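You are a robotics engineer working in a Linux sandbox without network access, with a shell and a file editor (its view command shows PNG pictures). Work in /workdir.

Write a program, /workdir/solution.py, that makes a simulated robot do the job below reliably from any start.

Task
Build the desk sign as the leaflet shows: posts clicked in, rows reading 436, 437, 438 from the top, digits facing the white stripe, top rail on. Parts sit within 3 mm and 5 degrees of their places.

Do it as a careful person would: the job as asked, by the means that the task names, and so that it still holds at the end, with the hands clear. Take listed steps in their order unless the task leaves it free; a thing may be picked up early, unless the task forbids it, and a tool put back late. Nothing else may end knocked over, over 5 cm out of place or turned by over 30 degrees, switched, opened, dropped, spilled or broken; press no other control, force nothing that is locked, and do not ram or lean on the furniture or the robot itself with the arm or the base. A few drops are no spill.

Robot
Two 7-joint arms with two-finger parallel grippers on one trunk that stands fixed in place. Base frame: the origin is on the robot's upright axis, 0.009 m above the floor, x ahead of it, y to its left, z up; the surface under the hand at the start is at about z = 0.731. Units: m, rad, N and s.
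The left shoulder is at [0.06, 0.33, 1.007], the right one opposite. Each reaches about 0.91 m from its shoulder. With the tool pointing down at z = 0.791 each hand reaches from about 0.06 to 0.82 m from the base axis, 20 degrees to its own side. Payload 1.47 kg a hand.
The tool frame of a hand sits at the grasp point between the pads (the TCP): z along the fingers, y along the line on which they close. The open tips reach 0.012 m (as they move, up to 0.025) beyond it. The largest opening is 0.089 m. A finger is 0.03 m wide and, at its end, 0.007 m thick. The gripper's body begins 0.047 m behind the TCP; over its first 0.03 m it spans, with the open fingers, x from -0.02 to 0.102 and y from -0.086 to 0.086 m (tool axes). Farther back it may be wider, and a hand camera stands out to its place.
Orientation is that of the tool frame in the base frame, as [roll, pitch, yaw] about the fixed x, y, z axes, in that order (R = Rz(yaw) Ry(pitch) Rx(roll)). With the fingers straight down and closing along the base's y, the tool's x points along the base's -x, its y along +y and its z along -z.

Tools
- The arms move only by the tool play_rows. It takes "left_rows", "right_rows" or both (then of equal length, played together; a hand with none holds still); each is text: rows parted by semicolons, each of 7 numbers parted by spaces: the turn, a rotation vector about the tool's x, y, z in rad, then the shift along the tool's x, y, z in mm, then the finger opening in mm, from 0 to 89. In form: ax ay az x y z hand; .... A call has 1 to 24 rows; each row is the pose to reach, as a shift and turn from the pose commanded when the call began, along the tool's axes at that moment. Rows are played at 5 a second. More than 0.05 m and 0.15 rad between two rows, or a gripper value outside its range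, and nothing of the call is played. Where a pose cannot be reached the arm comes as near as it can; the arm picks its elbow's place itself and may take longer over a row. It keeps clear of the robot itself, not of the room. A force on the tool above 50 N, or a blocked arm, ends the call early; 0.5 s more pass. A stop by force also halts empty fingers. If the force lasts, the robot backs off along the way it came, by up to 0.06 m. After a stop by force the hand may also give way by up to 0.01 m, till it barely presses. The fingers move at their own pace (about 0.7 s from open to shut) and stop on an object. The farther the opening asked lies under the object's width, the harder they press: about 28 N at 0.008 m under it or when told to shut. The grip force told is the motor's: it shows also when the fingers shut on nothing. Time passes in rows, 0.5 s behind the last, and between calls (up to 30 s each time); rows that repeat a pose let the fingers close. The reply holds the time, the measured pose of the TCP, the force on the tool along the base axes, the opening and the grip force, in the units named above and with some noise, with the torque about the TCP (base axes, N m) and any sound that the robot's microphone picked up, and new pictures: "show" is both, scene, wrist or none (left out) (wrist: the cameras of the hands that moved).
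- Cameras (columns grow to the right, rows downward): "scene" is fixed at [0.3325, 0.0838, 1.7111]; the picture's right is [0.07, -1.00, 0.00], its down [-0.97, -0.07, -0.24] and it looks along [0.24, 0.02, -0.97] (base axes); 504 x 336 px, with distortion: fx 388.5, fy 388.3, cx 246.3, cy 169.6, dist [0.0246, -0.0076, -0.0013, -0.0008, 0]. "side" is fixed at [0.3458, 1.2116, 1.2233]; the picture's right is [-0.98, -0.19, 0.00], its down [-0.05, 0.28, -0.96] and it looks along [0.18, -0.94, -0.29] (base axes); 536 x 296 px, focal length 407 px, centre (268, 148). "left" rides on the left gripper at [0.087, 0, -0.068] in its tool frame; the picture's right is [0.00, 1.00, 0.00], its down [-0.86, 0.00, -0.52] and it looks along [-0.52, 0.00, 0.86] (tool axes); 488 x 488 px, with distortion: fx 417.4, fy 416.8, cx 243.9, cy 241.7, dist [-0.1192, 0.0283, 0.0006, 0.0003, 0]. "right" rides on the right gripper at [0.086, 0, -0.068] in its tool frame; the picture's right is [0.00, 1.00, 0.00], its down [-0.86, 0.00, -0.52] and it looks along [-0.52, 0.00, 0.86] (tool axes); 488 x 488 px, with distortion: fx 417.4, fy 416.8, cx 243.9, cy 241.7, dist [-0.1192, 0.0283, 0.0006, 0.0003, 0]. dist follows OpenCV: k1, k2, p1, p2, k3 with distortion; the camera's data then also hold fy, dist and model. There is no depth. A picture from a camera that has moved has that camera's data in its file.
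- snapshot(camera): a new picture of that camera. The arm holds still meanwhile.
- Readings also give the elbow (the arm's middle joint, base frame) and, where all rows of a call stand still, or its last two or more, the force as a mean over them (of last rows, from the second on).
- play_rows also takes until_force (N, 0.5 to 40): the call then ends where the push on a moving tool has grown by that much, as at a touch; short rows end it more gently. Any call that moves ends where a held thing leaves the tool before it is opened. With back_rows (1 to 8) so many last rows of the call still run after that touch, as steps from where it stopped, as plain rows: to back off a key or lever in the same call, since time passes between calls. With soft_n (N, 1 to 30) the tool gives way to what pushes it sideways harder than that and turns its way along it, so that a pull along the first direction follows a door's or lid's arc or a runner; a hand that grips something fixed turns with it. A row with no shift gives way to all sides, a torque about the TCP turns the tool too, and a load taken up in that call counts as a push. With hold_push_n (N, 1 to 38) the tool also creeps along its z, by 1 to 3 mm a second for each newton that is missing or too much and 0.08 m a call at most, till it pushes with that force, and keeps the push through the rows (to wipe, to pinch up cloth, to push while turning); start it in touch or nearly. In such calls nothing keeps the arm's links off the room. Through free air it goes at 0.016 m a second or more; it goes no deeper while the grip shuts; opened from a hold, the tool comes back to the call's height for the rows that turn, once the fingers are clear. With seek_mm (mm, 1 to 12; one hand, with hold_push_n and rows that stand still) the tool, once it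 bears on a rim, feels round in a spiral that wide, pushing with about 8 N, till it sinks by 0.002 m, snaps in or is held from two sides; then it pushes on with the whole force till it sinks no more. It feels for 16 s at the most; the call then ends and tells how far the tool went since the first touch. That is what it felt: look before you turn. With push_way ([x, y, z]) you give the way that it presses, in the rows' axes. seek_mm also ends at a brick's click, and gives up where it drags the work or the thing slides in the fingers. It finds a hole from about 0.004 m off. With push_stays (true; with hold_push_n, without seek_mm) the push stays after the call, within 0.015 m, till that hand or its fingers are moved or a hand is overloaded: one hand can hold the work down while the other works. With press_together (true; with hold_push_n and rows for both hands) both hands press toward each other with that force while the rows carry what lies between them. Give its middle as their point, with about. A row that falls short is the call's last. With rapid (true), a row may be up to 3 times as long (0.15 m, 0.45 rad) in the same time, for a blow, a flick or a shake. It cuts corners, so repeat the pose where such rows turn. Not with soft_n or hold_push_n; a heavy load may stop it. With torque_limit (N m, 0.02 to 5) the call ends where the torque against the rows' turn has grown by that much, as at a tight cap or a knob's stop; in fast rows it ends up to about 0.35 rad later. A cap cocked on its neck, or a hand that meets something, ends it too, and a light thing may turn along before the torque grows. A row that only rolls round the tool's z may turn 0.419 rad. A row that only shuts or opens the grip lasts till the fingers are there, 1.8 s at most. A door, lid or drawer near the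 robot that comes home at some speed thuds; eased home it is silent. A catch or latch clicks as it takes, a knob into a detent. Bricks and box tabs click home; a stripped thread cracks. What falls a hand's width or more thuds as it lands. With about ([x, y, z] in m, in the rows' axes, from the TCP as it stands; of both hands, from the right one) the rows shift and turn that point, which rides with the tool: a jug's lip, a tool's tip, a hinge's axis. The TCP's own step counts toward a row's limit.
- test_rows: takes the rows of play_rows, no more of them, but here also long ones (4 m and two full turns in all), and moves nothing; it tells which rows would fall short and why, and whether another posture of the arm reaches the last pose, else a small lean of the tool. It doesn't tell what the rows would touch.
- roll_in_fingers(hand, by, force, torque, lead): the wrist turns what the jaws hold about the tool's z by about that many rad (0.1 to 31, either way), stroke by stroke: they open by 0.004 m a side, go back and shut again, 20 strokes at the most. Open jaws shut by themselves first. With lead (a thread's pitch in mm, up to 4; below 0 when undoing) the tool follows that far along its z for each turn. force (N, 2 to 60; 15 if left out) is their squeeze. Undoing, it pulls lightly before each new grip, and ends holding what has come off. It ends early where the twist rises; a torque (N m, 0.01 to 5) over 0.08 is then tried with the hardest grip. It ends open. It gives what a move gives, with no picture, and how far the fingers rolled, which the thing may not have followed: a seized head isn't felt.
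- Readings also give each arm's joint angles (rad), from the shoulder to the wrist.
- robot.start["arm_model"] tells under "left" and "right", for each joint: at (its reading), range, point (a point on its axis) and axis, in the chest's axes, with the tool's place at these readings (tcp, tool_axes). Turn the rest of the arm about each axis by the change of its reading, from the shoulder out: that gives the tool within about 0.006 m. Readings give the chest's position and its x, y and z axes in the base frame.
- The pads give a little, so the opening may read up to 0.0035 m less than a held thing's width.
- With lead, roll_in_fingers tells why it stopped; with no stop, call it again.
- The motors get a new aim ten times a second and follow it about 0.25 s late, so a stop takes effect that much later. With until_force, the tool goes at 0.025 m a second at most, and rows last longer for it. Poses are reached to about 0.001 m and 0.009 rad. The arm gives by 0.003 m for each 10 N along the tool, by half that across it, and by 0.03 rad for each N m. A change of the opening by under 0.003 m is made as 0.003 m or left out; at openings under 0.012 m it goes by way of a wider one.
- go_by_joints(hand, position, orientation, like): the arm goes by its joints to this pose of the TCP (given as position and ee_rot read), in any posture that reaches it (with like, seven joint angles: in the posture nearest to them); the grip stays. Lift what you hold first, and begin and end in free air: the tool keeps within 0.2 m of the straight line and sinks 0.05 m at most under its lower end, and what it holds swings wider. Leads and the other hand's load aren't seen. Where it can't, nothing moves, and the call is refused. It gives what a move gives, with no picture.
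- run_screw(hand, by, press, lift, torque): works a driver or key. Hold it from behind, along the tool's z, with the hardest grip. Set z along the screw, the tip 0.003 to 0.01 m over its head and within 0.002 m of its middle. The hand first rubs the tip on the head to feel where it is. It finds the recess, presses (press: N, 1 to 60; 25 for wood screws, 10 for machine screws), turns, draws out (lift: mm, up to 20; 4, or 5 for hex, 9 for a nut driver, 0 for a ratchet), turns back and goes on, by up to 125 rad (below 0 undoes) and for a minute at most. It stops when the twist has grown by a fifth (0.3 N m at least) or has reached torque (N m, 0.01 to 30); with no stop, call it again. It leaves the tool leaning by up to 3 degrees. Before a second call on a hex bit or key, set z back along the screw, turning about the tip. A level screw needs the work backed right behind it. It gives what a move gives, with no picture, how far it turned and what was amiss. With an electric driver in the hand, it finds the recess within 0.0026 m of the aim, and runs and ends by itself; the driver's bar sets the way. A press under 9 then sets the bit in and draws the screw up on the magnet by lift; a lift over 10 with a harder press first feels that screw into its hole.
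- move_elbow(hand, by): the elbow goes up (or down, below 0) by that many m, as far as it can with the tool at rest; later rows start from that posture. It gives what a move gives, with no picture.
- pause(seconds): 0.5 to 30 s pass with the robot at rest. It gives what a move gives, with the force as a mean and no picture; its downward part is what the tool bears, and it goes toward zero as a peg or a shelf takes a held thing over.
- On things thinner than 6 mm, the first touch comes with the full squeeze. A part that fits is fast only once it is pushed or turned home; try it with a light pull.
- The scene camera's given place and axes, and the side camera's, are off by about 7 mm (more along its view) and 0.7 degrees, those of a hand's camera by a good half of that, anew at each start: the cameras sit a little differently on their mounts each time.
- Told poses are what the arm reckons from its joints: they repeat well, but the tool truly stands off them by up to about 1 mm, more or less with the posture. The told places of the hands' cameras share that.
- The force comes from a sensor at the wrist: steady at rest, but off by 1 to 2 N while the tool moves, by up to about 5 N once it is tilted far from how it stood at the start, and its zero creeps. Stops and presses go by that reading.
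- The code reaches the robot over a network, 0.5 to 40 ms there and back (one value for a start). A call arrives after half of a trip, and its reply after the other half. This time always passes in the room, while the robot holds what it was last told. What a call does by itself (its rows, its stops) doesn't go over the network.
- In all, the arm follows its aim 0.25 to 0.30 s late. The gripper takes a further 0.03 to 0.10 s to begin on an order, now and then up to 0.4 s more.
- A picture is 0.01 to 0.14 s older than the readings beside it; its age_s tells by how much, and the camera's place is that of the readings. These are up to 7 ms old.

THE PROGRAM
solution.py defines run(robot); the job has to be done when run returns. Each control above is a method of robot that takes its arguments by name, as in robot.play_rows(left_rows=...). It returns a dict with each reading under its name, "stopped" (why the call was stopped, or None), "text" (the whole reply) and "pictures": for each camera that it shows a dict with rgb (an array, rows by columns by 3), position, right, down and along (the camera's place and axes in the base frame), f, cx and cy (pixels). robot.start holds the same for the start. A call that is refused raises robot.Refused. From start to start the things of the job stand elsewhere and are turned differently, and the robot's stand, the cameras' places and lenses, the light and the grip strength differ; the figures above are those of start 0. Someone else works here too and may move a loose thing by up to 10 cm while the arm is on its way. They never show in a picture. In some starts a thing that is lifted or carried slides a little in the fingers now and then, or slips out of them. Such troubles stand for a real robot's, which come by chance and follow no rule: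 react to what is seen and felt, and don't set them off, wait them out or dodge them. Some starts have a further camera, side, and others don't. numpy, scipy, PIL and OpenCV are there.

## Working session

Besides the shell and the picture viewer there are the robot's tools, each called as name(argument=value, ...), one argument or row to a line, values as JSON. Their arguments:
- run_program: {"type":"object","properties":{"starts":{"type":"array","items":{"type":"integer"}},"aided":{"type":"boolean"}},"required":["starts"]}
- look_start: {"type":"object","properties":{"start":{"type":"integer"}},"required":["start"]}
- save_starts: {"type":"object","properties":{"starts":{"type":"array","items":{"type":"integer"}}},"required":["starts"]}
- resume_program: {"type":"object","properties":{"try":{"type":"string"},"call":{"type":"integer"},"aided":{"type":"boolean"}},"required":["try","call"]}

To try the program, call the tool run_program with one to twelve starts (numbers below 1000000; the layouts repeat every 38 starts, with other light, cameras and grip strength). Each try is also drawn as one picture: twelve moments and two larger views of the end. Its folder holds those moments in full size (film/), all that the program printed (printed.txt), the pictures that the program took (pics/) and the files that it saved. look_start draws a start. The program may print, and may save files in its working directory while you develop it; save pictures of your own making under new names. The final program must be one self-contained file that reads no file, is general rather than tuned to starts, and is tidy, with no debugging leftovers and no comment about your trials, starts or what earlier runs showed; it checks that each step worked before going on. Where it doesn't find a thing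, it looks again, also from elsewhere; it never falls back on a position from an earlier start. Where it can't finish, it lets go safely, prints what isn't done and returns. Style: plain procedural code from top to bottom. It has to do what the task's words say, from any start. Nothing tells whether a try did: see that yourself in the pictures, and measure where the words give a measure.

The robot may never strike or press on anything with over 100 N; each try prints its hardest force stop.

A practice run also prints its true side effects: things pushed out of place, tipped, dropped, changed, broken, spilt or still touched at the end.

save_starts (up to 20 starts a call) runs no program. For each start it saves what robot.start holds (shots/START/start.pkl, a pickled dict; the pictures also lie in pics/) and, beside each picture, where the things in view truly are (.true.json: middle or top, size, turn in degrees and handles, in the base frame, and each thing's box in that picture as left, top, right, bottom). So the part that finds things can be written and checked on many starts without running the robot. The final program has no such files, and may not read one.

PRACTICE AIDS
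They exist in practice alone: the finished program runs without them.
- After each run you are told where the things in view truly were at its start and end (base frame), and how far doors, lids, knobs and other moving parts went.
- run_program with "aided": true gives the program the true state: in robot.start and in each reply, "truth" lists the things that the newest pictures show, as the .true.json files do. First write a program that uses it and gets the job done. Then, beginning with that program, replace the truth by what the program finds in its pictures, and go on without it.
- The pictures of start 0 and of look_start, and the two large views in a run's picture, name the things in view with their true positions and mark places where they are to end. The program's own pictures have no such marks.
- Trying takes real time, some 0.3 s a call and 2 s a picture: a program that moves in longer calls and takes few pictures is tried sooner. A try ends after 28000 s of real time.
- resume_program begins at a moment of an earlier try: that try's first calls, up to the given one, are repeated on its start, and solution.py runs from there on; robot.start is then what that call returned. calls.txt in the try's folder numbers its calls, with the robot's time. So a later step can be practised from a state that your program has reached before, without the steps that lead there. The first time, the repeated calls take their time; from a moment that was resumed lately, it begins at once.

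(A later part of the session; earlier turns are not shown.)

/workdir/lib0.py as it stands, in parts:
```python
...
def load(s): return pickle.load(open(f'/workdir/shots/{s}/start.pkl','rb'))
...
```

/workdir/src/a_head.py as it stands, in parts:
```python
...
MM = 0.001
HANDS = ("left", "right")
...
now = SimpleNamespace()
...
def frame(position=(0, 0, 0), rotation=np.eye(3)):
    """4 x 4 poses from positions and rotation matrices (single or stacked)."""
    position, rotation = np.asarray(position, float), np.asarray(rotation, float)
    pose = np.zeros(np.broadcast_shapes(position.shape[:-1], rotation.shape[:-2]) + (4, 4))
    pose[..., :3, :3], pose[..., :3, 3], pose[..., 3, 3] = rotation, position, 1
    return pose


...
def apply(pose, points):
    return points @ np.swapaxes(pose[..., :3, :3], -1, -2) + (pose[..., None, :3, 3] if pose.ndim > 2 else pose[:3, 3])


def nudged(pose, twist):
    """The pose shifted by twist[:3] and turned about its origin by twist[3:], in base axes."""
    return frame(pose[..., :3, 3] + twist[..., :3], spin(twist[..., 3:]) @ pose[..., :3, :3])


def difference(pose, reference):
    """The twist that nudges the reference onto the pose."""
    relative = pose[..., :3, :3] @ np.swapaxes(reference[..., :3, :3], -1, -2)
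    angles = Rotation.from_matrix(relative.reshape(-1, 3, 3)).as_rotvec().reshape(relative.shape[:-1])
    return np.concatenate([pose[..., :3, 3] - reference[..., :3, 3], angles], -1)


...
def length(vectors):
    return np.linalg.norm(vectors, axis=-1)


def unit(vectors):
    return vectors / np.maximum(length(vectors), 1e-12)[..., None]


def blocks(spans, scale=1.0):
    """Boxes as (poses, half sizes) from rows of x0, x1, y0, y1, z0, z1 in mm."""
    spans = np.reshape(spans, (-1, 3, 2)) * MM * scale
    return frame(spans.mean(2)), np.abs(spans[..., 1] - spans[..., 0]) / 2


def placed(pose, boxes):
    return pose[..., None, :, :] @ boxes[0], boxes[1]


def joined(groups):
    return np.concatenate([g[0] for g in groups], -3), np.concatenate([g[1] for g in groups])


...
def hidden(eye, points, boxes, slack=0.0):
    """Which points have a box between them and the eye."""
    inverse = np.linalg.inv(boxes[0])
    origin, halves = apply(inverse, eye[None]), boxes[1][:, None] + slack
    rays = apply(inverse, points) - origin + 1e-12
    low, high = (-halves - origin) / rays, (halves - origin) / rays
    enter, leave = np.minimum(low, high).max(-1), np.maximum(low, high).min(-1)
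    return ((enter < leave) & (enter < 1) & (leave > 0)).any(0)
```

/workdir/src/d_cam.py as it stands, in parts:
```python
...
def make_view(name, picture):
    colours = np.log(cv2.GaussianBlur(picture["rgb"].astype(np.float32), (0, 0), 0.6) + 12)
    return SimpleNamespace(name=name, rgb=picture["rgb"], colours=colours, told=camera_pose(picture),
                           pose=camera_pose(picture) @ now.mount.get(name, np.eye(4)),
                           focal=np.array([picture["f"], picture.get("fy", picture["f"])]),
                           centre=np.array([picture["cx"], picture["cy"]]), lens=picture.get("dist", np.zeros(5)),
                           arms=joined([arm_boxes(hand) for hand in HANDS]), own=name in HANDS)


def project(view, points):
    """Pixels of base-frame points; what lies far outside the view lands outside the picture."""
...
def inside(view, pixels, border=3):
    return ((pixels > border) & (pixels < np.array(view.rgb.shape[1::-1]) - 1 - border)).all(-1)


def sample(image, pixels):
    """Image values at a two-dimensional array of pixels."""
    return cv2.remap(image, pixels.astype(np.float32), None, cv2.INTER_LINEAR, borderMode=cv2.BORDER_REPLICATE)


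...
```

run_program(
  starts=[8,25,12],
  aided=true,
)

```text
start 8: the program ran to its end; ended at 106 s after 43 calls; force stops 0; side effects: none; picture: runs/011_start8/film.png
truly, at the start (base frame, m): number four tile middle [0.593, 0.204, 0.778], turned -96.0 degrees; number three tile middle [0.671, 0.252, 0.778], turned -96.0 degrees; number eight tile middle [0.55, -0.187, 0.778], turned -96.0 degrees; number four tile middle [0.658, 0.139, 0.778], turned -96.0 degrees; number three tile middle [0.556, -0.13, 0.778], turned -96.0 degrees; number seven tile middle [0.621, -0.195, 0.778], turned -96.0 degrees; number four tile middle [0.615, -0.251, 0.778], turned -96.0 degrees; number three tile middle [0.587, 0.147, 0.778], turned -96.0 degrees; number six tile middle [0.665, 0.196, 0.778], turned -96.0 degrees; sign top rail middle [0.759, -0.022, 0.757], turned 86.0 degrees; grooved post middle [0.739, 0.212, 0.83], turned -96.0 degrees; grooved post middle [0.732, 0.154, 0.83], turned -96.0 degrees; grooved post middle [0.696, -0.168, 0.83], turned -96.0 degrees; grooved post middle [0.69, -0.227, 0.83], turned -96.0 degrees; number two tile middle [0.6, 0.26, 0.778], turned -96.0 degrees; purple cutting middle [0.483, -0.472, 0.805], turned 164.0 degrees
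truly, at the end (base frame, m): number four tile middle [0.593, 0.204, 0.778], turned -96.0 degrees; number three tile middle [0.671, 0.252, 0.778], turned -96.0 degrees; number eight tile middle [0.55, -0.187, 0.778], turned -96.0 degrees; number four tile middle [0.658, 0.139, 0.778], turned -96.0 degrees; number three tile middle [0.556, -0.13, 0.778], turned -96.0 degrees; number seven tile middle [0.621, -0.195, 0.778], turned -96.0 degrees; number four tile middle [0.615, -0.251, 0.778], turned -96.0 degrees; number three tile middle [0.587, 0.147, 0.778], turned -96.0 degrees; number six tile middle [0.665, 0.196, 0.778], turned -96.0 degrees; sign top rail middle [0.759, -0.022, 0.757], turned 86.0 degrees; grooved post middle [0.739, 0.212, 0.83], turned -96.0 degrees; grooved post middle [0.732, 0.154, 0.83], turned -96.0 degrees; grooved post middle [0.696, -0.168, 0.83], turned -96.0 degrees; grooved post middle [0.69, -0.227, 0.83], turned -96.0 degrees; purple cutting middle [0.483, -0.472, 0.805], turned 164.0 degrees; green cutting middle [0.551, -0.48, 0.805], turned 84.0 degrees
worst 1.16 t 106.1

start 25: the program ran to its end; ended at 68 s after 34 calls; force stops 0; side effects: none; picture: runs/011_start25/film.png
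truly, at the start (base frame, m): number four tile middle [0.546, 0.286, 0.769], turned -88.0 degrees; number three tile middle [0.616, 0.345, 0.769], turned -88.0 degrees; number eight tile middle [0.557, -0.103, 0.769], turned -88.0 degrees; number four tile middle [0.619, 0.232, 0.769], turned -88.0 degrees; number three tile middle [0.556, -0.046, 0.769], turned -88.0 degrees; number seven tile middle [0.628, -0.101, 0.769], turned -88.0 degrees; number four tile middle [0.63, -0.157, 0.769], turned -88.0 degrees; number three tile middle [0.548, 0.23, 0.769], turned -88.0 degrees; number six tile middle [0.617, 0.288, 0.769], turned -88.0 degrees; sign top rail middle [0.62, 0.415, 0.748], turned -167.0 degrees; grooved post middle [0.688, 0.315, 0.821], turned -88.0 degrees; grooved post middle [0.689, 0.256, 0.821], turned -88.0 degrees; grooved post middle [0.698, -0.065, 0.821], turned -88.0 degrees; grooved post middle [0.7, -0.123, 0.821], turned -88.0 degrees; number two tile middle [0.545, 0.343, 0.769], turned -88.0 degrees; sign parts board middle [0.618, 0.094, 0.752], turned -88.0 degrees
truly, at the end (base frame, m): number four tile middle [0.546, 0.286, 0.769], turned -88.0 degrees; number three tile middle [0.616, 0.345, 0.769], turned -88.0 degrees; number eight tile middle [0.557, -0.103, 0.769], turned -88.0 degrees; number four tile middle [0.619, 0.232, 0.769], turned -88.0 degrees; number three tile middle [0.556, -0.046, 0.769], turned -88.0 degrees; number seven tile middle [0.628, -0.101, 0.769], turned -88.0 degrees; number four tile middle [0.63, -0.157, 0.769], turned -88.0 degrees; number three tile middle [0.548, 0.23, 0.769], turned -88.0 degrees; number six tile middle [0.617, 0.288, 0.769], turned -88.0 degrees; sign top rail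 middle [0.62, 0.415, 0.748], turned -167.0 degrees; grooved post middle [0.688, 0.315, 0.821], turned -88.0 degrees; grooved post middle [0.689, 0.256, 0.821], turned -88.0 degrees; grooved post middle [0.698, -0.065, 0.821], turned -88.0 degrees; grooved post middle [0.7, -0.123, 0.821], turned -88.0 degrees; purple cutting middle [0.531, -0.396, 0.795], turned 172.0 degrees; number two tile middle [0.545, 0.343, 0.769], turned -88.0 degrees
worst 0.44 t 68.3

start 12: the program ran to its end; ended at 66 s after 34 calls; force stops 0; side effects: none; picture: runs/011_start12/film.png
truly, at the start (base frame, m): number four tile middle [0.487, 0.254, 0.768], turned -84.0 degrees; number three tile middle [0.557, 0.322, 0.768], turned -84.0 degrees; number eight tile middle [0.532, -0.164, 0.768], turned -84.0 degrees; number four tile middle [0.57, 0.201, 0.768], turned -84.0 degrees; number three tile middle [0.526, -0.103, 0.768], turned -84.0 degrees; number seven tile middle [0.608, -0.156, 0.768], turned -84.0 degrees; number four tile middle [0.615, -0.216, 0.768], turned -84.0 degrees; number three tile middle [0.494, 0.193, 0.768], turned -84.0 degrees; number six tile middle [0.563, 0.262, 0.768], turned -84.0 degrees; sign top rail middle [0.467, 0.033, 0.753], turned 104.0 degrees; grooved post middle [0.637, 0.296, 0.824], turned -84.0 degrees; grooved post middle [0.643, 0.234, 0.824], turned -84.0 degrees; grooved post middle [0.681, -0.111, 0.824], turned -84.0 degrees; grooved post middle [0.687, -0.174, 0.824], turned -84.0 degrees; number two tile middle [0.481, 0.314, 0.768], turned -84.0 degrees; number five tile middle [0.602, -0.095, 0.768], turned -84.0 degrees
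truly, at the end (base frame, m): number four tile middle [0.487, 0.254, 0.768], turned -84.0 degrees; number three tile middle [0.557, 0.322, 0.768], turned -84.0 degrees; number eight tile middle [0.532, -0.164, 0.768], turned -84.0 degrees; number four tile middle [0.57, 0.201, 0.768], turned -84.0 degrees; number three tile middle [0.526, -0.103, 0.768], turned -84.0 degrees; number seven tile middle [0.608, -0.156, 0.768], turned -84.0 degrees; number four tile middle [0.615, -0.216, 0.768], turned -84.0 degrees; number three tile middle [0.494, 0.193, 0.768], turned -84.0 degrees; number six tile middle [0.563, 0.262, 0.768], turned -84.0 degrees; sign top rail middle [0.467, 0.033, 0.753], turned 104.0 degrees; grooved post middle [0.637, 0.296, 0.824], turned -84.0 degrees; grooved post middle [0.643, 0.234, 0.824], turned -84.0 degrees; grooved post middle [0.681, -0.111, 0.824], turned -84.0 degrees; grooved post middle [0.687, -0.174, 0.824], turned -84.0 degrees; purple cutting middle [0.538, -0.443, 0.79], turned 176.0 degrees; number two tile middle [0.481, 0.314, 0.768], turned -84.0 degrees
worst 0.47 t 65.9
```

```bash
cd /workdir; cat > show2.py <<'E'
import sys,pickle,cv2,numpy as np
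D=pickle.load(open(sys.argv[1]+'/shots.pkl','rb')); S=D['shots']
np.set_printoptions(precision=2,suppress=True,linewidth=200)
idx=[int(a) for a in sys.argv[2:]] or range(1,len(S))
ims=[]
for i in idx:
    im=S[i]['rgb'][::-1,::-1,::-1]
    im=cv2.resize((255*(im/255.)**0.75).astype(np.uint8),(400,400),interpolation=cv2.INTER_AREA); cv2.putText(im,f"{i} {S[i]['name']} {S[i]['tag']}",(5,392),0,0.6,(0,255,255),2); ims.append(im)
    if 'qik' in S[i]: print(i,S[i]['q'][S[i]['name']],S[i]['qik'])
n=4
while len(ims)%n: ims.append(ims[0]*0)
cv2.imwrite('v/a.png',np.vstack([np.hstack(ims[i:i+n]) for i in range(0,len(ims),n)]))
E
python show2.py runs/011_start8; cat runs/011_start8/calls.txt | tr '\n' ';'
```

```text
1 [ 0.97 -0.37 -0.9   2.09  0.34  1.15 -2.24] [ 0.54 -0.25 -0.56  2.08  0.51  1.22 -2.38]
2 [ 0.74  0.38 -1.18  1.85  1.16  1.66 -2.53] [ 0.22  0.2  -0.53  1.87  0.99  1.48 -2.45]
3 [ 1.88  0.09 -1.59  2.37 -0.05  0.43 -2.81] [ 0.72 -0.   -0.44  2.37 -0.25  0.44 -2.66]
4 [ 1.52  1.01 -1.49  1.84  1.31  1.16  2.21] [ 0.76  0.33 -0.36  1.93  0.31  0.6   2.73]
5 [ 1.1   0.85 -0.89  1.26  0.69  1.14 -1.57] [ 0.8   0.69 -0.36  1.3   0.25  1.02 -1.36]
6 [ 1.3   0.76 -1.21  1.71  1.08  0.84 -0.21] [ 0.69  0.4  -0.36  1.78  0.34  0.54  0.19]
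7 [ 0.88  0.22 -0.48  1.49  0.44  1.44 -2.51] [ 0.81  0.21 -0.4   1.49  0.42  1.44 -2.5 ]
8 [ 0.45  0.1  -0.73  2.    0.97  1.43 -2.45] [ 0.28  0.09 -0.55  2.    0.96  1.42 -2.44]
9 [ 0.72 -0.13 -0.4   2.5  -0.4   0.45 -2.49] [ 0.74 -0.13 -0.42  2.5  -0.4   0.45 -2.49]
10 [ 0.93  0.33 -0.55  1.97  0.42  0.59  2.64] [ 0.76  0.3  -0.37  1.98  0.32  0.57  2.71]
11 [ 0.42  0.67  0.18  1.31 -0.15  1.01 -1.18] [ 0.79  0.69 -0.36  1.3   0.26  1.02 -1.38]
12 [ 0.64  0.41 -0.27  1.69 -0.03  0.7   0.82] [ 0.75  0.43 -0.4   1.69  0.06  0.7   0.77]
1 1.8 s go_by_joints;2 3.8 s go_by_joints;3 3.8 s snapshot;4 6.3 s play_rows;5 6.3 s snapshot;6 8.5 s play_rows;7 8.5 s snapshot;8 11.6 s play_rows;9 14.4 s play_rows;10 14.4 s snapshot;11 18.6 s play_rows;12 22.6 s play_rows;13 26.5 s play_rows;14 26.5 s snapshot;15 30.7 s play_rows;16 34.6 s play_rows;17 38.4 s play_rows;18 42.2 s play_rows;19 42.2 s snapshot;20 46.8 s play_rows;21 46.8 s snapshot;22 50.6 s play_rows;23 54.3 s play_rows;24 57.9 s go_by_joints;25 62.2 s play_rows;26 62.2 s snapshot;27 65.0 s play_rows;28 65.0 s snapshot;29 68.9 s play_rows;30 71.7 s play_rows;31 71.7 s snapshot;32 76.3 s play_rows;33 80.2 s play_rows;34 84.3 s play_rows;35 84.4 s snapshot;36 88.9 s play_rows;37 93.1 s play_rows;38 93.1 s snapshot;39 96.1 s play_rows;40 98.8 s play_rows;41 98.8 s snapshot;42 102.9 s play_rows;43 106.1 s play_rows;
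```

View /workdir/v/a.png

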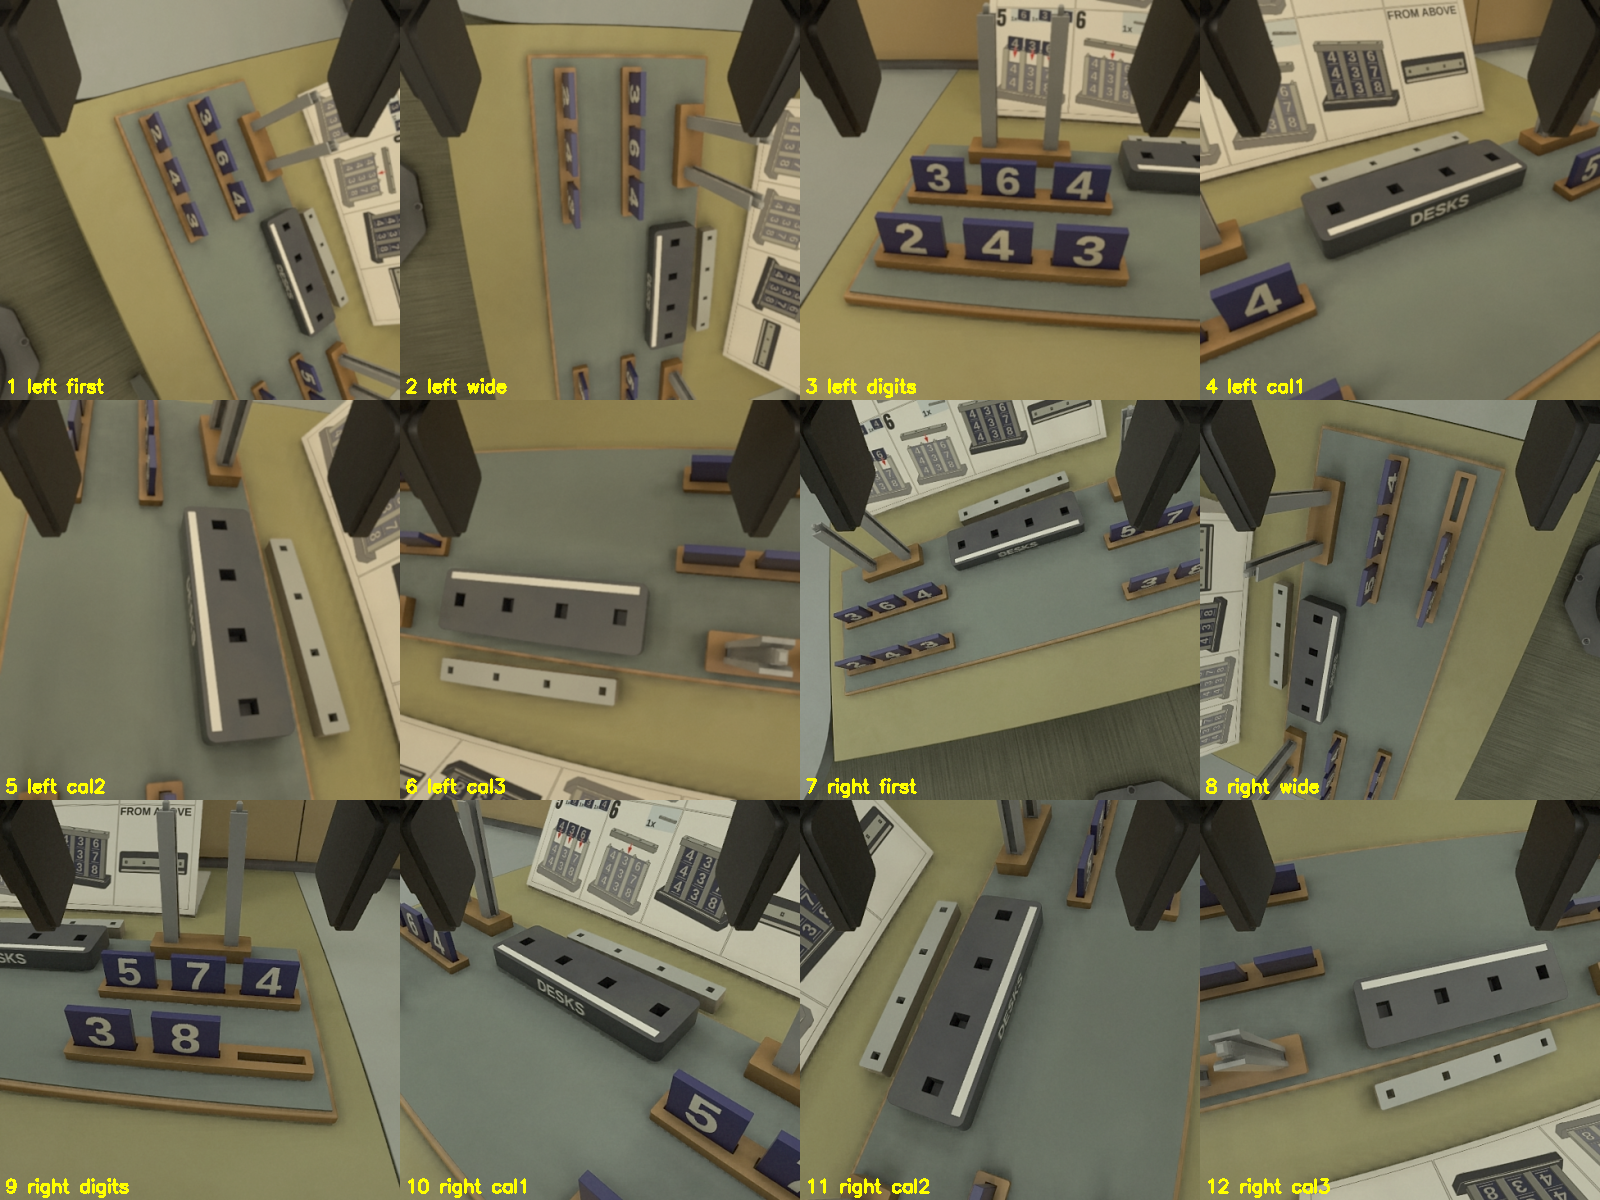

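```bash
cd /workdir/src && cat > c_kit.py <<'E'
# ---------------------------------------------------------------- the kit
# Proportions in mm; now.scale, which is measured, gives the real sizes. The board's frame has its
# origin on top of the foot, x away from the white stripe, y along the row of sockets and z up.

MAT, TABLE = -22, -32
SOCKETS = (75, 25, -25, -75)
HOLDERS = [(18, y) for y in (225, 165, -165, -225)]
SLOTS = [(x, y) for x in (-128, -55) for y in (258, 200, 142, -142, -200, -258)]
POST_LOW, POST_SHOULDER, POST_TOP = -12, 123, 131       # heights on a seated post
HOLDER_DEPTH = -9.3
TILE = (6, 43.6, 40)
RAIL = (22, 172, 16)
ROWS = ("438", "437", "436")                            # from the bottom up

# Colour steps that are expected from outside to inside of an outline.
ANY, BRIGHT, DARK = (0, 0, 0), (1, 1, 1), (-1, -1, -1)
WOOD, GREEN, NAVY = (1, 0, -1), (-1, 0.5, 0.5), (-0.5, -0.5, 1)


def edge(start, end, faces, outward, tint, pitch):
    """Sample rows along an edge: point, direction, the two faces that meet there, outward direction, tint."""
    start, end = np.array(start, float), np.array(end, float)
    count = max(3, int(length(end - start) / pitch))
    points = start + np.outer((np.arange(count) + 0.8) / (count + 0.6), end - start)
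    return np.array([[point, unit(end - start), *faces, unit(outward), tint] for point in points])


def box_edges(span, tint=ANY, corner=0, pitch=4, top_only=False):
    """The edges of a box; its upright corners may be rounded."""
    span, rows = np.reshape(span, (3, 2)).astype(float), []
    for along, (a, b) in enumerate(((1, 2), (0, 2), (0, 1))):
        for i, j in itertools.product((0, 1), (0, 1)):
            if (top_only and (along == 2 or j == 0)) or (corner and along == 2):
                continue
            ends = np.zeros((2, 3))
            ends[:, along], ends[:, a], ends[:, b] = span[along] + [corner, -corner], span[a, i], span[b, j]
            faces = np.eye(3)[a] * (2 * i - 1), np.eye(3)[b] * (2 * j - 1)
            rows.append(edge(*ends, faces, faces[0] + faces[1], tint, pitch))
    return np.concatenate(rows)


def mark_edges(x0, x1, y0, y1, z, tint, face=Z, pitch=4):
    """The outline of a stripe or a hole on a level face."""
    sides = (((x0, y0), (x0, y1), -X), ((x1, y0), (x1, y1), X), ((x0, y0), (x1, y0), -Y), ((x0, y1), (x1, y1), Y))
    return np.concatenate([edge((*a, z), (*b, z), (face, face), outward, tint, pitch) for a, b, outward in sides])


def centred(size):
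    return [side * extent / 2 for extent in size for side in (-1, 1)]


def make_shape(spans, edges, **more):
    edges = np.concatenate(edges)
    edges[:, 0] *= MM * now.scale
    return SimpleNamespace(boxes=blocks(spans, now.scale), edges=edges, **more)


def build_shapes():
    foot, mat = (-29, 29, -95, 95, MAT, 0), (-163, 43, -298, 298, TABLE, MAT)
    racks = [(x - 9, x + 9, y - 86, y + 86, MAT, -14) for x in (-128, -55) for y in (200, -200)]
    holders = [(3, 33, y - 47, y + 47, MAT, -8) for y in (195, -195)]
    edges = [mark_edges(-25.5, -20, -87, 87, 0, BRIGHT, pitch=3), box_edges(foot, DARK, 7, 6, True), box_edges(mat, GREEN, 5, 12, True)]
    edges += [mark_edges(-5.7, 5.7, y - 4.7, y + 4.7, 0, DARK, pitch=2) for y in SOCKETS]
    edges += [box_edges(span, WOOD, 3, 6, True) for span in racks + holders]
    board = make_shape([foot, mat] + racks + holders, edges)

    flanges = [(x - 2.2, x + 2.2, -7, 7, 0, POST_SHOULDER) for x in (5.8, -5.8)]
    peg, tenon = (-2.5, 2.5, -2.5, 2.5, POST_SHOULDER, POST_TOP), (-5.2, 5.2, -4, 4, POST_LOW, 0)
    post = make_shape(flanges + [(-4, 4, -2.5, 2.5, 0, POST_SHOULDER), peg, tenon],
                      [box_edges(span) for span in flanges + [peg, tenon]])

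    tile = make_shape([centred(TILE)], [box_edges(centred(TILE), NAVY, pitch=3)])

    holes = [mark_edges(-3, 3, y - 3, y + 3, side * RAIL[2] / 2, DARK, side * Z) for y in SOCKETS for side in (1, -1)]
    rail = make_shape([centred(RAIL)], [box_edges(centred(RAIL), ANY, 2)] + holes)
    now.shapes = {"board": board, "post": post, "tile": tile, "rail": rail}


def on_board(x, y, z):
    """The pose of a point of the board, given in the kit's proportions."""
    return now.board @ frame(np.array([x, y, z]) * MM * now.scale)


def scene_boxes(skip=None):
    """All that stands in the way, save one part."""
    groups = [placed(frame([0, 0, now.table]), blocks((150, 1500, -1500, 1500, -200, 0)))]
    if now.board is not None:
        groups.append(placed(now.board, now.shapes["board"].boxes))
    groups += [placed(part.pose, part.shape.boxes) for part in now.parts if part is not skip and part.pose is not None]
    return joined(groups)


E
cat > e_fit.py <<'E'
# ---------------------------------------------------------------- fitting outlines to pictures

def outline(view, edges, pose):
    """Base-frame points, pixels, outward picture normals and tints of a shape's edge samples."""
    points, vectors = apply(pose, edges[:, 0]), edges[:, 1:5] @ pose[:3, :3].T
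    pixels = project(view, points)
    tangent = project(view, points + MM * vectors[:, 0]) - pixels
    normals = unit(tangent)[:, ::-1] * [1, -1]
    normals *= np.where(((project(view, points + MM * vectors[:, 3]) - pixels) * normals).sum(1) < 0, -1, 1)[:, None]
    facing = np.einsum("nkj,nj->nk", vectors[:, 1:3], unit(view.pose[:3, 3] - points))
    crease = (facing.min(1) > 0) & (length(vectors[:, 1] - vectors[:, 2]) > 0.1)
    usable = (facing.max(1) > 0.1) & inside(view, pixels) & (length(tangent) > 0.2)
    return points, pixels, normals, edges[:, 5] * ~crease[:, None], usable


def find_edges(view, pixels, normals, tints, sigma):
    """Offset along each normal of the likeliest picture edge, and how strong that edge is (0 to 1)."""
    reach = int(2.5 * sigma) + 3
    steps = np.arange(-reach, reach + 1)
    across = pixels[:, None] + steps[:, None] * normals[:, None]
    profile = np.mean([sample(view.image, across + k * normals[:, None, ::-1] * [1, -1]) for k in (-1.5, 0, 1.5)], 0)
    inner, outer = profile[:, :-2], profile[:, 2:]
    slope = length(inner - outer)
    before, peak, after = slope[:, :-2], slope[:, 1:-1], slope[:, 2:]
    offsets = steps[2:-2] + (0.5 * (before - after) / np.minimum(before - 2 * peak + after, -1e-6)).clip(-0.5, 0.5)
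    contrast = peak / (length(inner + outer)[:, 1:-1] / 2 + 30)
    step = np.log((profile[:, :-4] + 10) / (profile[:, 4:] + 10))
    right_way = (step * tints[:, None]).sum(-1) > -0.01
    strength = contrast ** 2 / (contrast ** 2 + 0.04 ** 2) * (peak >= before) * (peak > after) * right_way
    best = (strength * np.exp(-0.5 * (offsets / sigma) ** 2)).argmax(1), 
    index = np.arange(len(pixels)), best[0]
    return offsets[index], strength[index]


def spread(shift, angle):
    """Information matrix of a twist that is known to within these mm and degrees."""
    return np.diag(np.r_[np.broadcast_to(shift, 3) * MM, np.radians(np.broadcast_to(angle, 3))] ** -2.0)


def fit(views, loose=(), start=4.0, calibrate=False):
    """Moves the board, the loose parts and the cameras till the outlines lie on the pictures' edges.

    loose holds (part, expected pose, information) triples. With calibrate, the board's height, the kit's
    scale and the cameras' mounts are found too. Nothing is stored: the result tells the poses and, for the
    board and each loose part, the share of its outline that was found.
    """
    moving = [part for part, _, _ in loose]
    anchors = [part for part in now.parts if part.seated and part not in moving]
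    bodies = [(now.shapes["board"], now.board, 0)] + [(part.shape, part.pose, 0) for part in anchors]
    bodies += [(part.shape, part.pose, 4 + k) for k, part in enumerate(moving)]
    first_view = 4 + len(loose)
    board = spread(20, (0.05, 0.05, 5)) if calibrate else spread((1.5, 1.5, 0.05), (0.02, 0.02, 0.4))
    mount = spread(3.5, 0.4) if calibrate else spread(0.01, 0.001)
    priors = [board, np.eye(6) / (0.05 if calibrate else 1e-5) ** 2, mount, mount] + [info for _, _, info in loose]
    priors += [spread(0.5, 0.1) if view.name in HANDS else spread(8, 0.8) for view in views]
    mean = np.zeros((len(priors), 6))
    mean[2:4] = [-difference(now.mount[hand], np.eye(4)) * calibrate for hand in HANDS]
    for k, (part, expected, _) in enumerate(loose):
        mean[4 + k] = difference(expected, part.pose)
    state, origin = np.zeros_like(mean), now.board[:3, 3]
    others = [placed(part.pose, part.shape.boxes) for part in now.parts if part.pose is not None and part not in moving]
    others.append(placed(now.board, now.shapes["board"].boxes))
    visible = {}
    schedule = [*np.geomspace(start, 0.8, 3 + int(3 * np.log(start / 0.8))), 0.8, 0.8]
    for round_, sigma in enumerate(schedule):
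        mounts = {hand: nudged(now.mount[hand], state[2 + k]) for k, hand in enumerate(HANDS)}
        shift = nudged(now.board, state[0]) @ np.linalg.inv(now.board)
        poses = [shift @ pose if block == 0 else nudged(pose, state[block]) for _, pose, block in bodies]
        solids = joined(others + [placed(pose, part.shape.boxes) for part, pose in zip(moving, poses[1 + len(anchors):])])
        normal = np.zeros((state.size, state.size))
        for k, info in enumerate(priors):
            normal[6 * k:6 * k + 6, 6 * k:6 * k + 6] = info
        right = normal @ (mean - state).ravel()
        found, seen = np.zeros((2, len(views), first_view))
        for v, view in enumerate(views):
            view.pose = nudged(view.told @ mounts.get(view.name, np.eye(4)), state[first_view + v])
            eye, axes = view.pose[:3, 3], view.pose[:3, :3]
            for b, ((shape, _, block), pose) in enumerate(zip(bodies, poses)):
                grown = pose @ np.diag([*np.full(3, 1 + state[1, 0] * (b == 0)), 1])
                points, pixels, normals, tints, usable = outline(view, shape.edges, grown)
                if round_ in (0, len(schedule) - 3):
                    rest = apply(pose if block else bodies[b][1], shape.edges[:, 0])
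                    visible[v, b] = ~(hidden(eye, rest, solids, -0.0003) | hidden(view.arms_eye, rest, view.arms, 0.001))
                keep = usable & visible[v, b]
                if not keep.any():
                    continue
                points, pixels, normals = points[keep], pixels[keep], normals[keep]
                offsets, strength = find_edges(view, pixels, normals, tints[keep], sigma)
                gradient = np.stack([((project(view, points + 1e-4 * axis) - pixels) * normals).sum(1) / 1e-4 for axis in np.eye(3)], 1)
                rows = np.zeros((len(points), *state.shape))
                rows[:, block] = np.c_[gradient, np.cross(points - (pose[:3, 3] if block else origin), gradient)]
                rows[:, first_view + v] = -np.c_[gradient, np.cross(points - eye, gradient)]
                rows[:, 1, 0] = (gradient * (points - origin)).sum(1) * (b == 0)
                if view.name in HANDS:
                    rows[:, 2 + HANDS.index(view.name)] = (rows[:, first_view + v].reshape(-1, 2, 3) @ axes).reshape(-1, 6)
                rows = rows.reshape(len(points), -1)
                weights = strength / (1 + (offsets / sigma) ** 2) ** 2 / sigma ** 2
                normal += rows.T @ (rows * weights[:, None])
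                right += rows.T @ (weights * offsets)
                found[v, block] += (strength * (np.abs(offsets) < 1.3)).sum()
                seen[v, block] += len(points)
        state += np.linalg.solve(normal, right).reshape(state.shape)
    share = found.sum(0) / np.maximum(seen.sum(0), 20)
    return SimpleNamespace(board=nudged(now.board, state[0]), scale=now.scale * (1 + state[1, 0]), mounts=mounts,
                           poses=[nudged(part.pose, state[4 + k]) for k, part in enumerate(moving)],
                           board_share=share[0], shares=share[4:], found=found, seen=seen)


E
python - <<'E'
s=open('/workdir/src/d_cam.py').read()
s=s.replace('''    colours = np.log(cv2.GaussianBlur(picture["rgb"].astype(np.float32), (0, 0), 0.6) + 12)
    return SimpleNamespace(name=name, rgb=picture["rgb"], colours=colours, told''','''    image = cv2.GaussianBlur(picture["rgb"].astype(np.float32), (0, 0), 0.6)
    return SimpleNamespace(name=name, image=image, told''').replace("view.rgb.shape","view.image.shape").replace(", own=name in HANDS)",")")
open('/workdir/src/d_cam.py','w').write(s)
s=open('/workdir/src/e_fit.py').read()
s=s.replace("hidden(view.arms_eye, rest, view.arms, 0.001)","hidden(eye + 0.035 * axes[:, 2] * (view.name in HANDS), rest[:0], view.arms) if False else hidden(eye, rest, view.arms, 0.001)") if False else s.replace("view.arms_eye","eye")
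s=s.replace('''    best = (strength * np.exp(-0.5 * (offsets / sigma) ** 2)).argmax(1), 
    index = np.arange(len(pixels)), best[0]
''','''    index = np.arange(len(pixels)), (strength * np.exp(-0.5 * (offsets / sigma) ** 2)).argmax(1)
''')
open('/workdir/src/e_fit.py','w').write(s)
s=open('/workdir/src/a_head.py').read()
s=s.replace('''    """Which points have a box between them and the eye."""''','''    """Which points have a box between them and the eye (a box around the eye does not count)."""''').replace("(enter < 1) & (leave > 0))","(enter < 1) & (enter > 0))")
open('/workdir/src/a_head.py','w').write(s)
E
cd /workdir; cat > dev.py <<'E'
import glob,pickle,time,sys
for f in sorted(glob.glob('/workdir/src/[a-y]_*.py')): exec(compile(open(f).read(),f,'exec'))
np.set_printoptions(precision=2,suppress=True,linewidth=200)
def new_part(kind,pose,**k):
    class P(SimpleNamespace):
        __eq__=object.__eq__; __hash__=object.__hash__
    return P(kind=kind,shape=now.shapes[kind],pose=pose,seated=False,**k)
def load_survey(d):
    D=pickle.load(open(d+'/shots.pkl','rb'))
    now.robot=SimpleNamespace(start=D['start']); now.readings=D['start']; now.held=None
    now.mount={h:np.eye(4) for h in HANDS}; now.camera=D['camera']; now.board=D['board'].copy(); now.scale=D['scale']; now.table=now.board[2,3]-0.032*now.scale
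    V=[]
    for s in D['shots']:
        v=SimpleNamespace(**s); v.image=cv2.GaussianBlur(v.rgb.astype(np.float32),(0,0),0.6); V.append(v)
    return D,V
def nominal_parts():
    build_shapes()
    now.parts=[new_part('post',on_board(x,y,HOLDER_DEPTH)) for x,y in HOLDERS]+[new_part('tile',on_board(x,y,MAT+20)) for x,y in SLOTS if (x,y)!=(-128,-258)]
def overlay(view,bodies,zoom=2,crop=None,occl=True):
    im=cv2.resize((255*(view.image.clip(0,255)/255.)**0.7).astype(np.uint8)[...,::-1],None,fx=zoom,fy=zoom,interpolation=cv2.INTER_CUBIC)
    solids=joined([placed(p,s.boxes) for s,p in bodies])
    for shape,pose in bodies:
        pts,px,n,t,u=outline(view,shape.edges,pose)
        if occl: u&=~(hidden(view.pose[:3,3],pts,solids,-0.0003)|hidden(view.pose[:3,3],pts,view.arms,0.001))
        if not u.any(): continue
        off,st=find_edges(view,px[u],n[u],t[u],0.8)
        for p,o,s_ in zip(px[u],off,st):
            cv2.circle(im,tuple(np.round(((p+0.5)*zoom-0.5)*16).astype(int)),int(16*max(1,zoom/3)),(0,255,0) if abs(o)<1.3 and s_>0.4 else (0,0,255),-1,cv2.LINE_AA,4)
    if crop is not None: im=im[crop[1]*zoom:crop[3]*zoom,crop[0]*zoom:crop[2]*zoom]
    return im[::-1,::-1].copy() if view.name in HANDS else im
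def sheet(ims,n,name='v/a.png'):
    h=max(i.shape[0] for i in ims); w=max(i.shape[1] for i in ims)
    ims=[cv2.copyMakeBorder(i,0,h-i.shape[0],0,w-i.shape[1],0) for i in ims]
    while len(ims)%n: ims.append(ims[0]*0)
    cv2.imwrite('/workdir/'+name,np.vstack([np.hstack(ims[i:i+n]) for i in range(0,len(ims),n)]))
def all_bodies(): return [(now.shapes['board'],now.board)]+[(p.shape,p.pose) for p in now.parts if p.pose is not None]
E
cat > t2.py <<'E'
exec(open('dev.py').read())
for d in ('8','25','12'):
    D,V=load_survey('runs/011_start'+d); V=V[1:]
    for st in (8,3):
        nominal_parts(); t=time.time()
        r=fit(V,start=st,calibrate=True)
        now.board,now.scale,now.mount=r.board,r.scale,r.mounts
        print(d,round(time.time()-t,1),difference(r.board,D['board'])*1000,r.scale,D['scale'],round(r.board_share,2),[difference(r.mounts[h],np.eye(4))*1000 for h in HANDS])
    print(r.found[:,0]/r.seen[:,0])
    print(np.array([difference(v.pose,v.told@now.mount[v.name]) for v in V]).std(0)*1000)
nominal_parts()
sheet([overlay(V[i],all_bodies()) for i in (2,4,9,11)],2)
E
python t2.py
```

```text
8 0.4 [-0.92  0.5   1.18 -0.45 -0.12 -1.84] 0.9887746632955877 0.981613687811435 0.7 [array([ 2.59,  0.49, -5.02, -9.36,  3.14,  1.73]), array([-4.51, -1.14, -5.62,  8.57,  8.28,  3.43])]
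8 0.3 [-0.91  0.49  1.19 -0.87 -0.15 -2.26] 0.9886506788976003 0.981613687811435 0.7 [array([  2.5 ,   0.28,  -4.83, -10.  ,   3.35,   2.46]), array([-4.63, -1.13, -5.63,  8.68,  8.37,  3.15])]
[0.69 0.66 0.57 0.71 0.76 0.67 0.76 0.69 0.68 0.82 0.78 0.61]
[0.4  0.3  0.24 1.34 0.66 2.22]
25 0.4 [-0.53 -0.93 -0.91 -0.74 -0.68  3.45] 0.9713611995886505 0.9736985616138543 0.73 [array([-1.58,  0.24, -2.65,  8.48, -6.9 , -2.72]), array([-1.54, -3.05,  0.51, -6.27,  7.04, -0.17])]
25 0.3 [-0.45 -0.83 -0.74 -1.75 -1.04  4.9 ] 0.971640347423946 0.9736985616138543 0.74 [array([-1.47,  0.14, -2.98,  8.23, -7.22, -4.39]), array([-1.54, -3.63,  0.19, -8.2 ,  7.23, -1.21])]
[0.72 0.71 0.64 0.85 0.72 0.79 0.72 0.71 0.7  0.87 0.74 0.67]
[0.42 0.23 0.34 1.34 0.98 1.46]
12 0.4 [-0.03  0.24  2.23  0.36  0.99 -1.25] 1.0551583710788688 1.0503379820530199 0.63 [array([ 1.39, -1.28,  0.66, -9.5 ,  9.32, -0.63]), array([ 1.05,  1.61, -4.27,  3.25,  0.14, -2.49])]
12 0.3 [ 0.05  0.37  1.59  0.33  1.32 -4.8 ] 1.052571491578297 1.0503379820530199 0.63 [array([  4.53,  -1.45,   2.4 , -10.46,   1.88,   1.3 ]), array([ 1.18,  0.88, -2.96,  2.19, -0.  ,  0.53])]
[0.68 0.72 0.55 0.13 0.67 0.63 0.66 0.69 0.57 0.72 0.72 0.69]
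[0.42 0.21 0.37 1.45 1.14 1.37]
```

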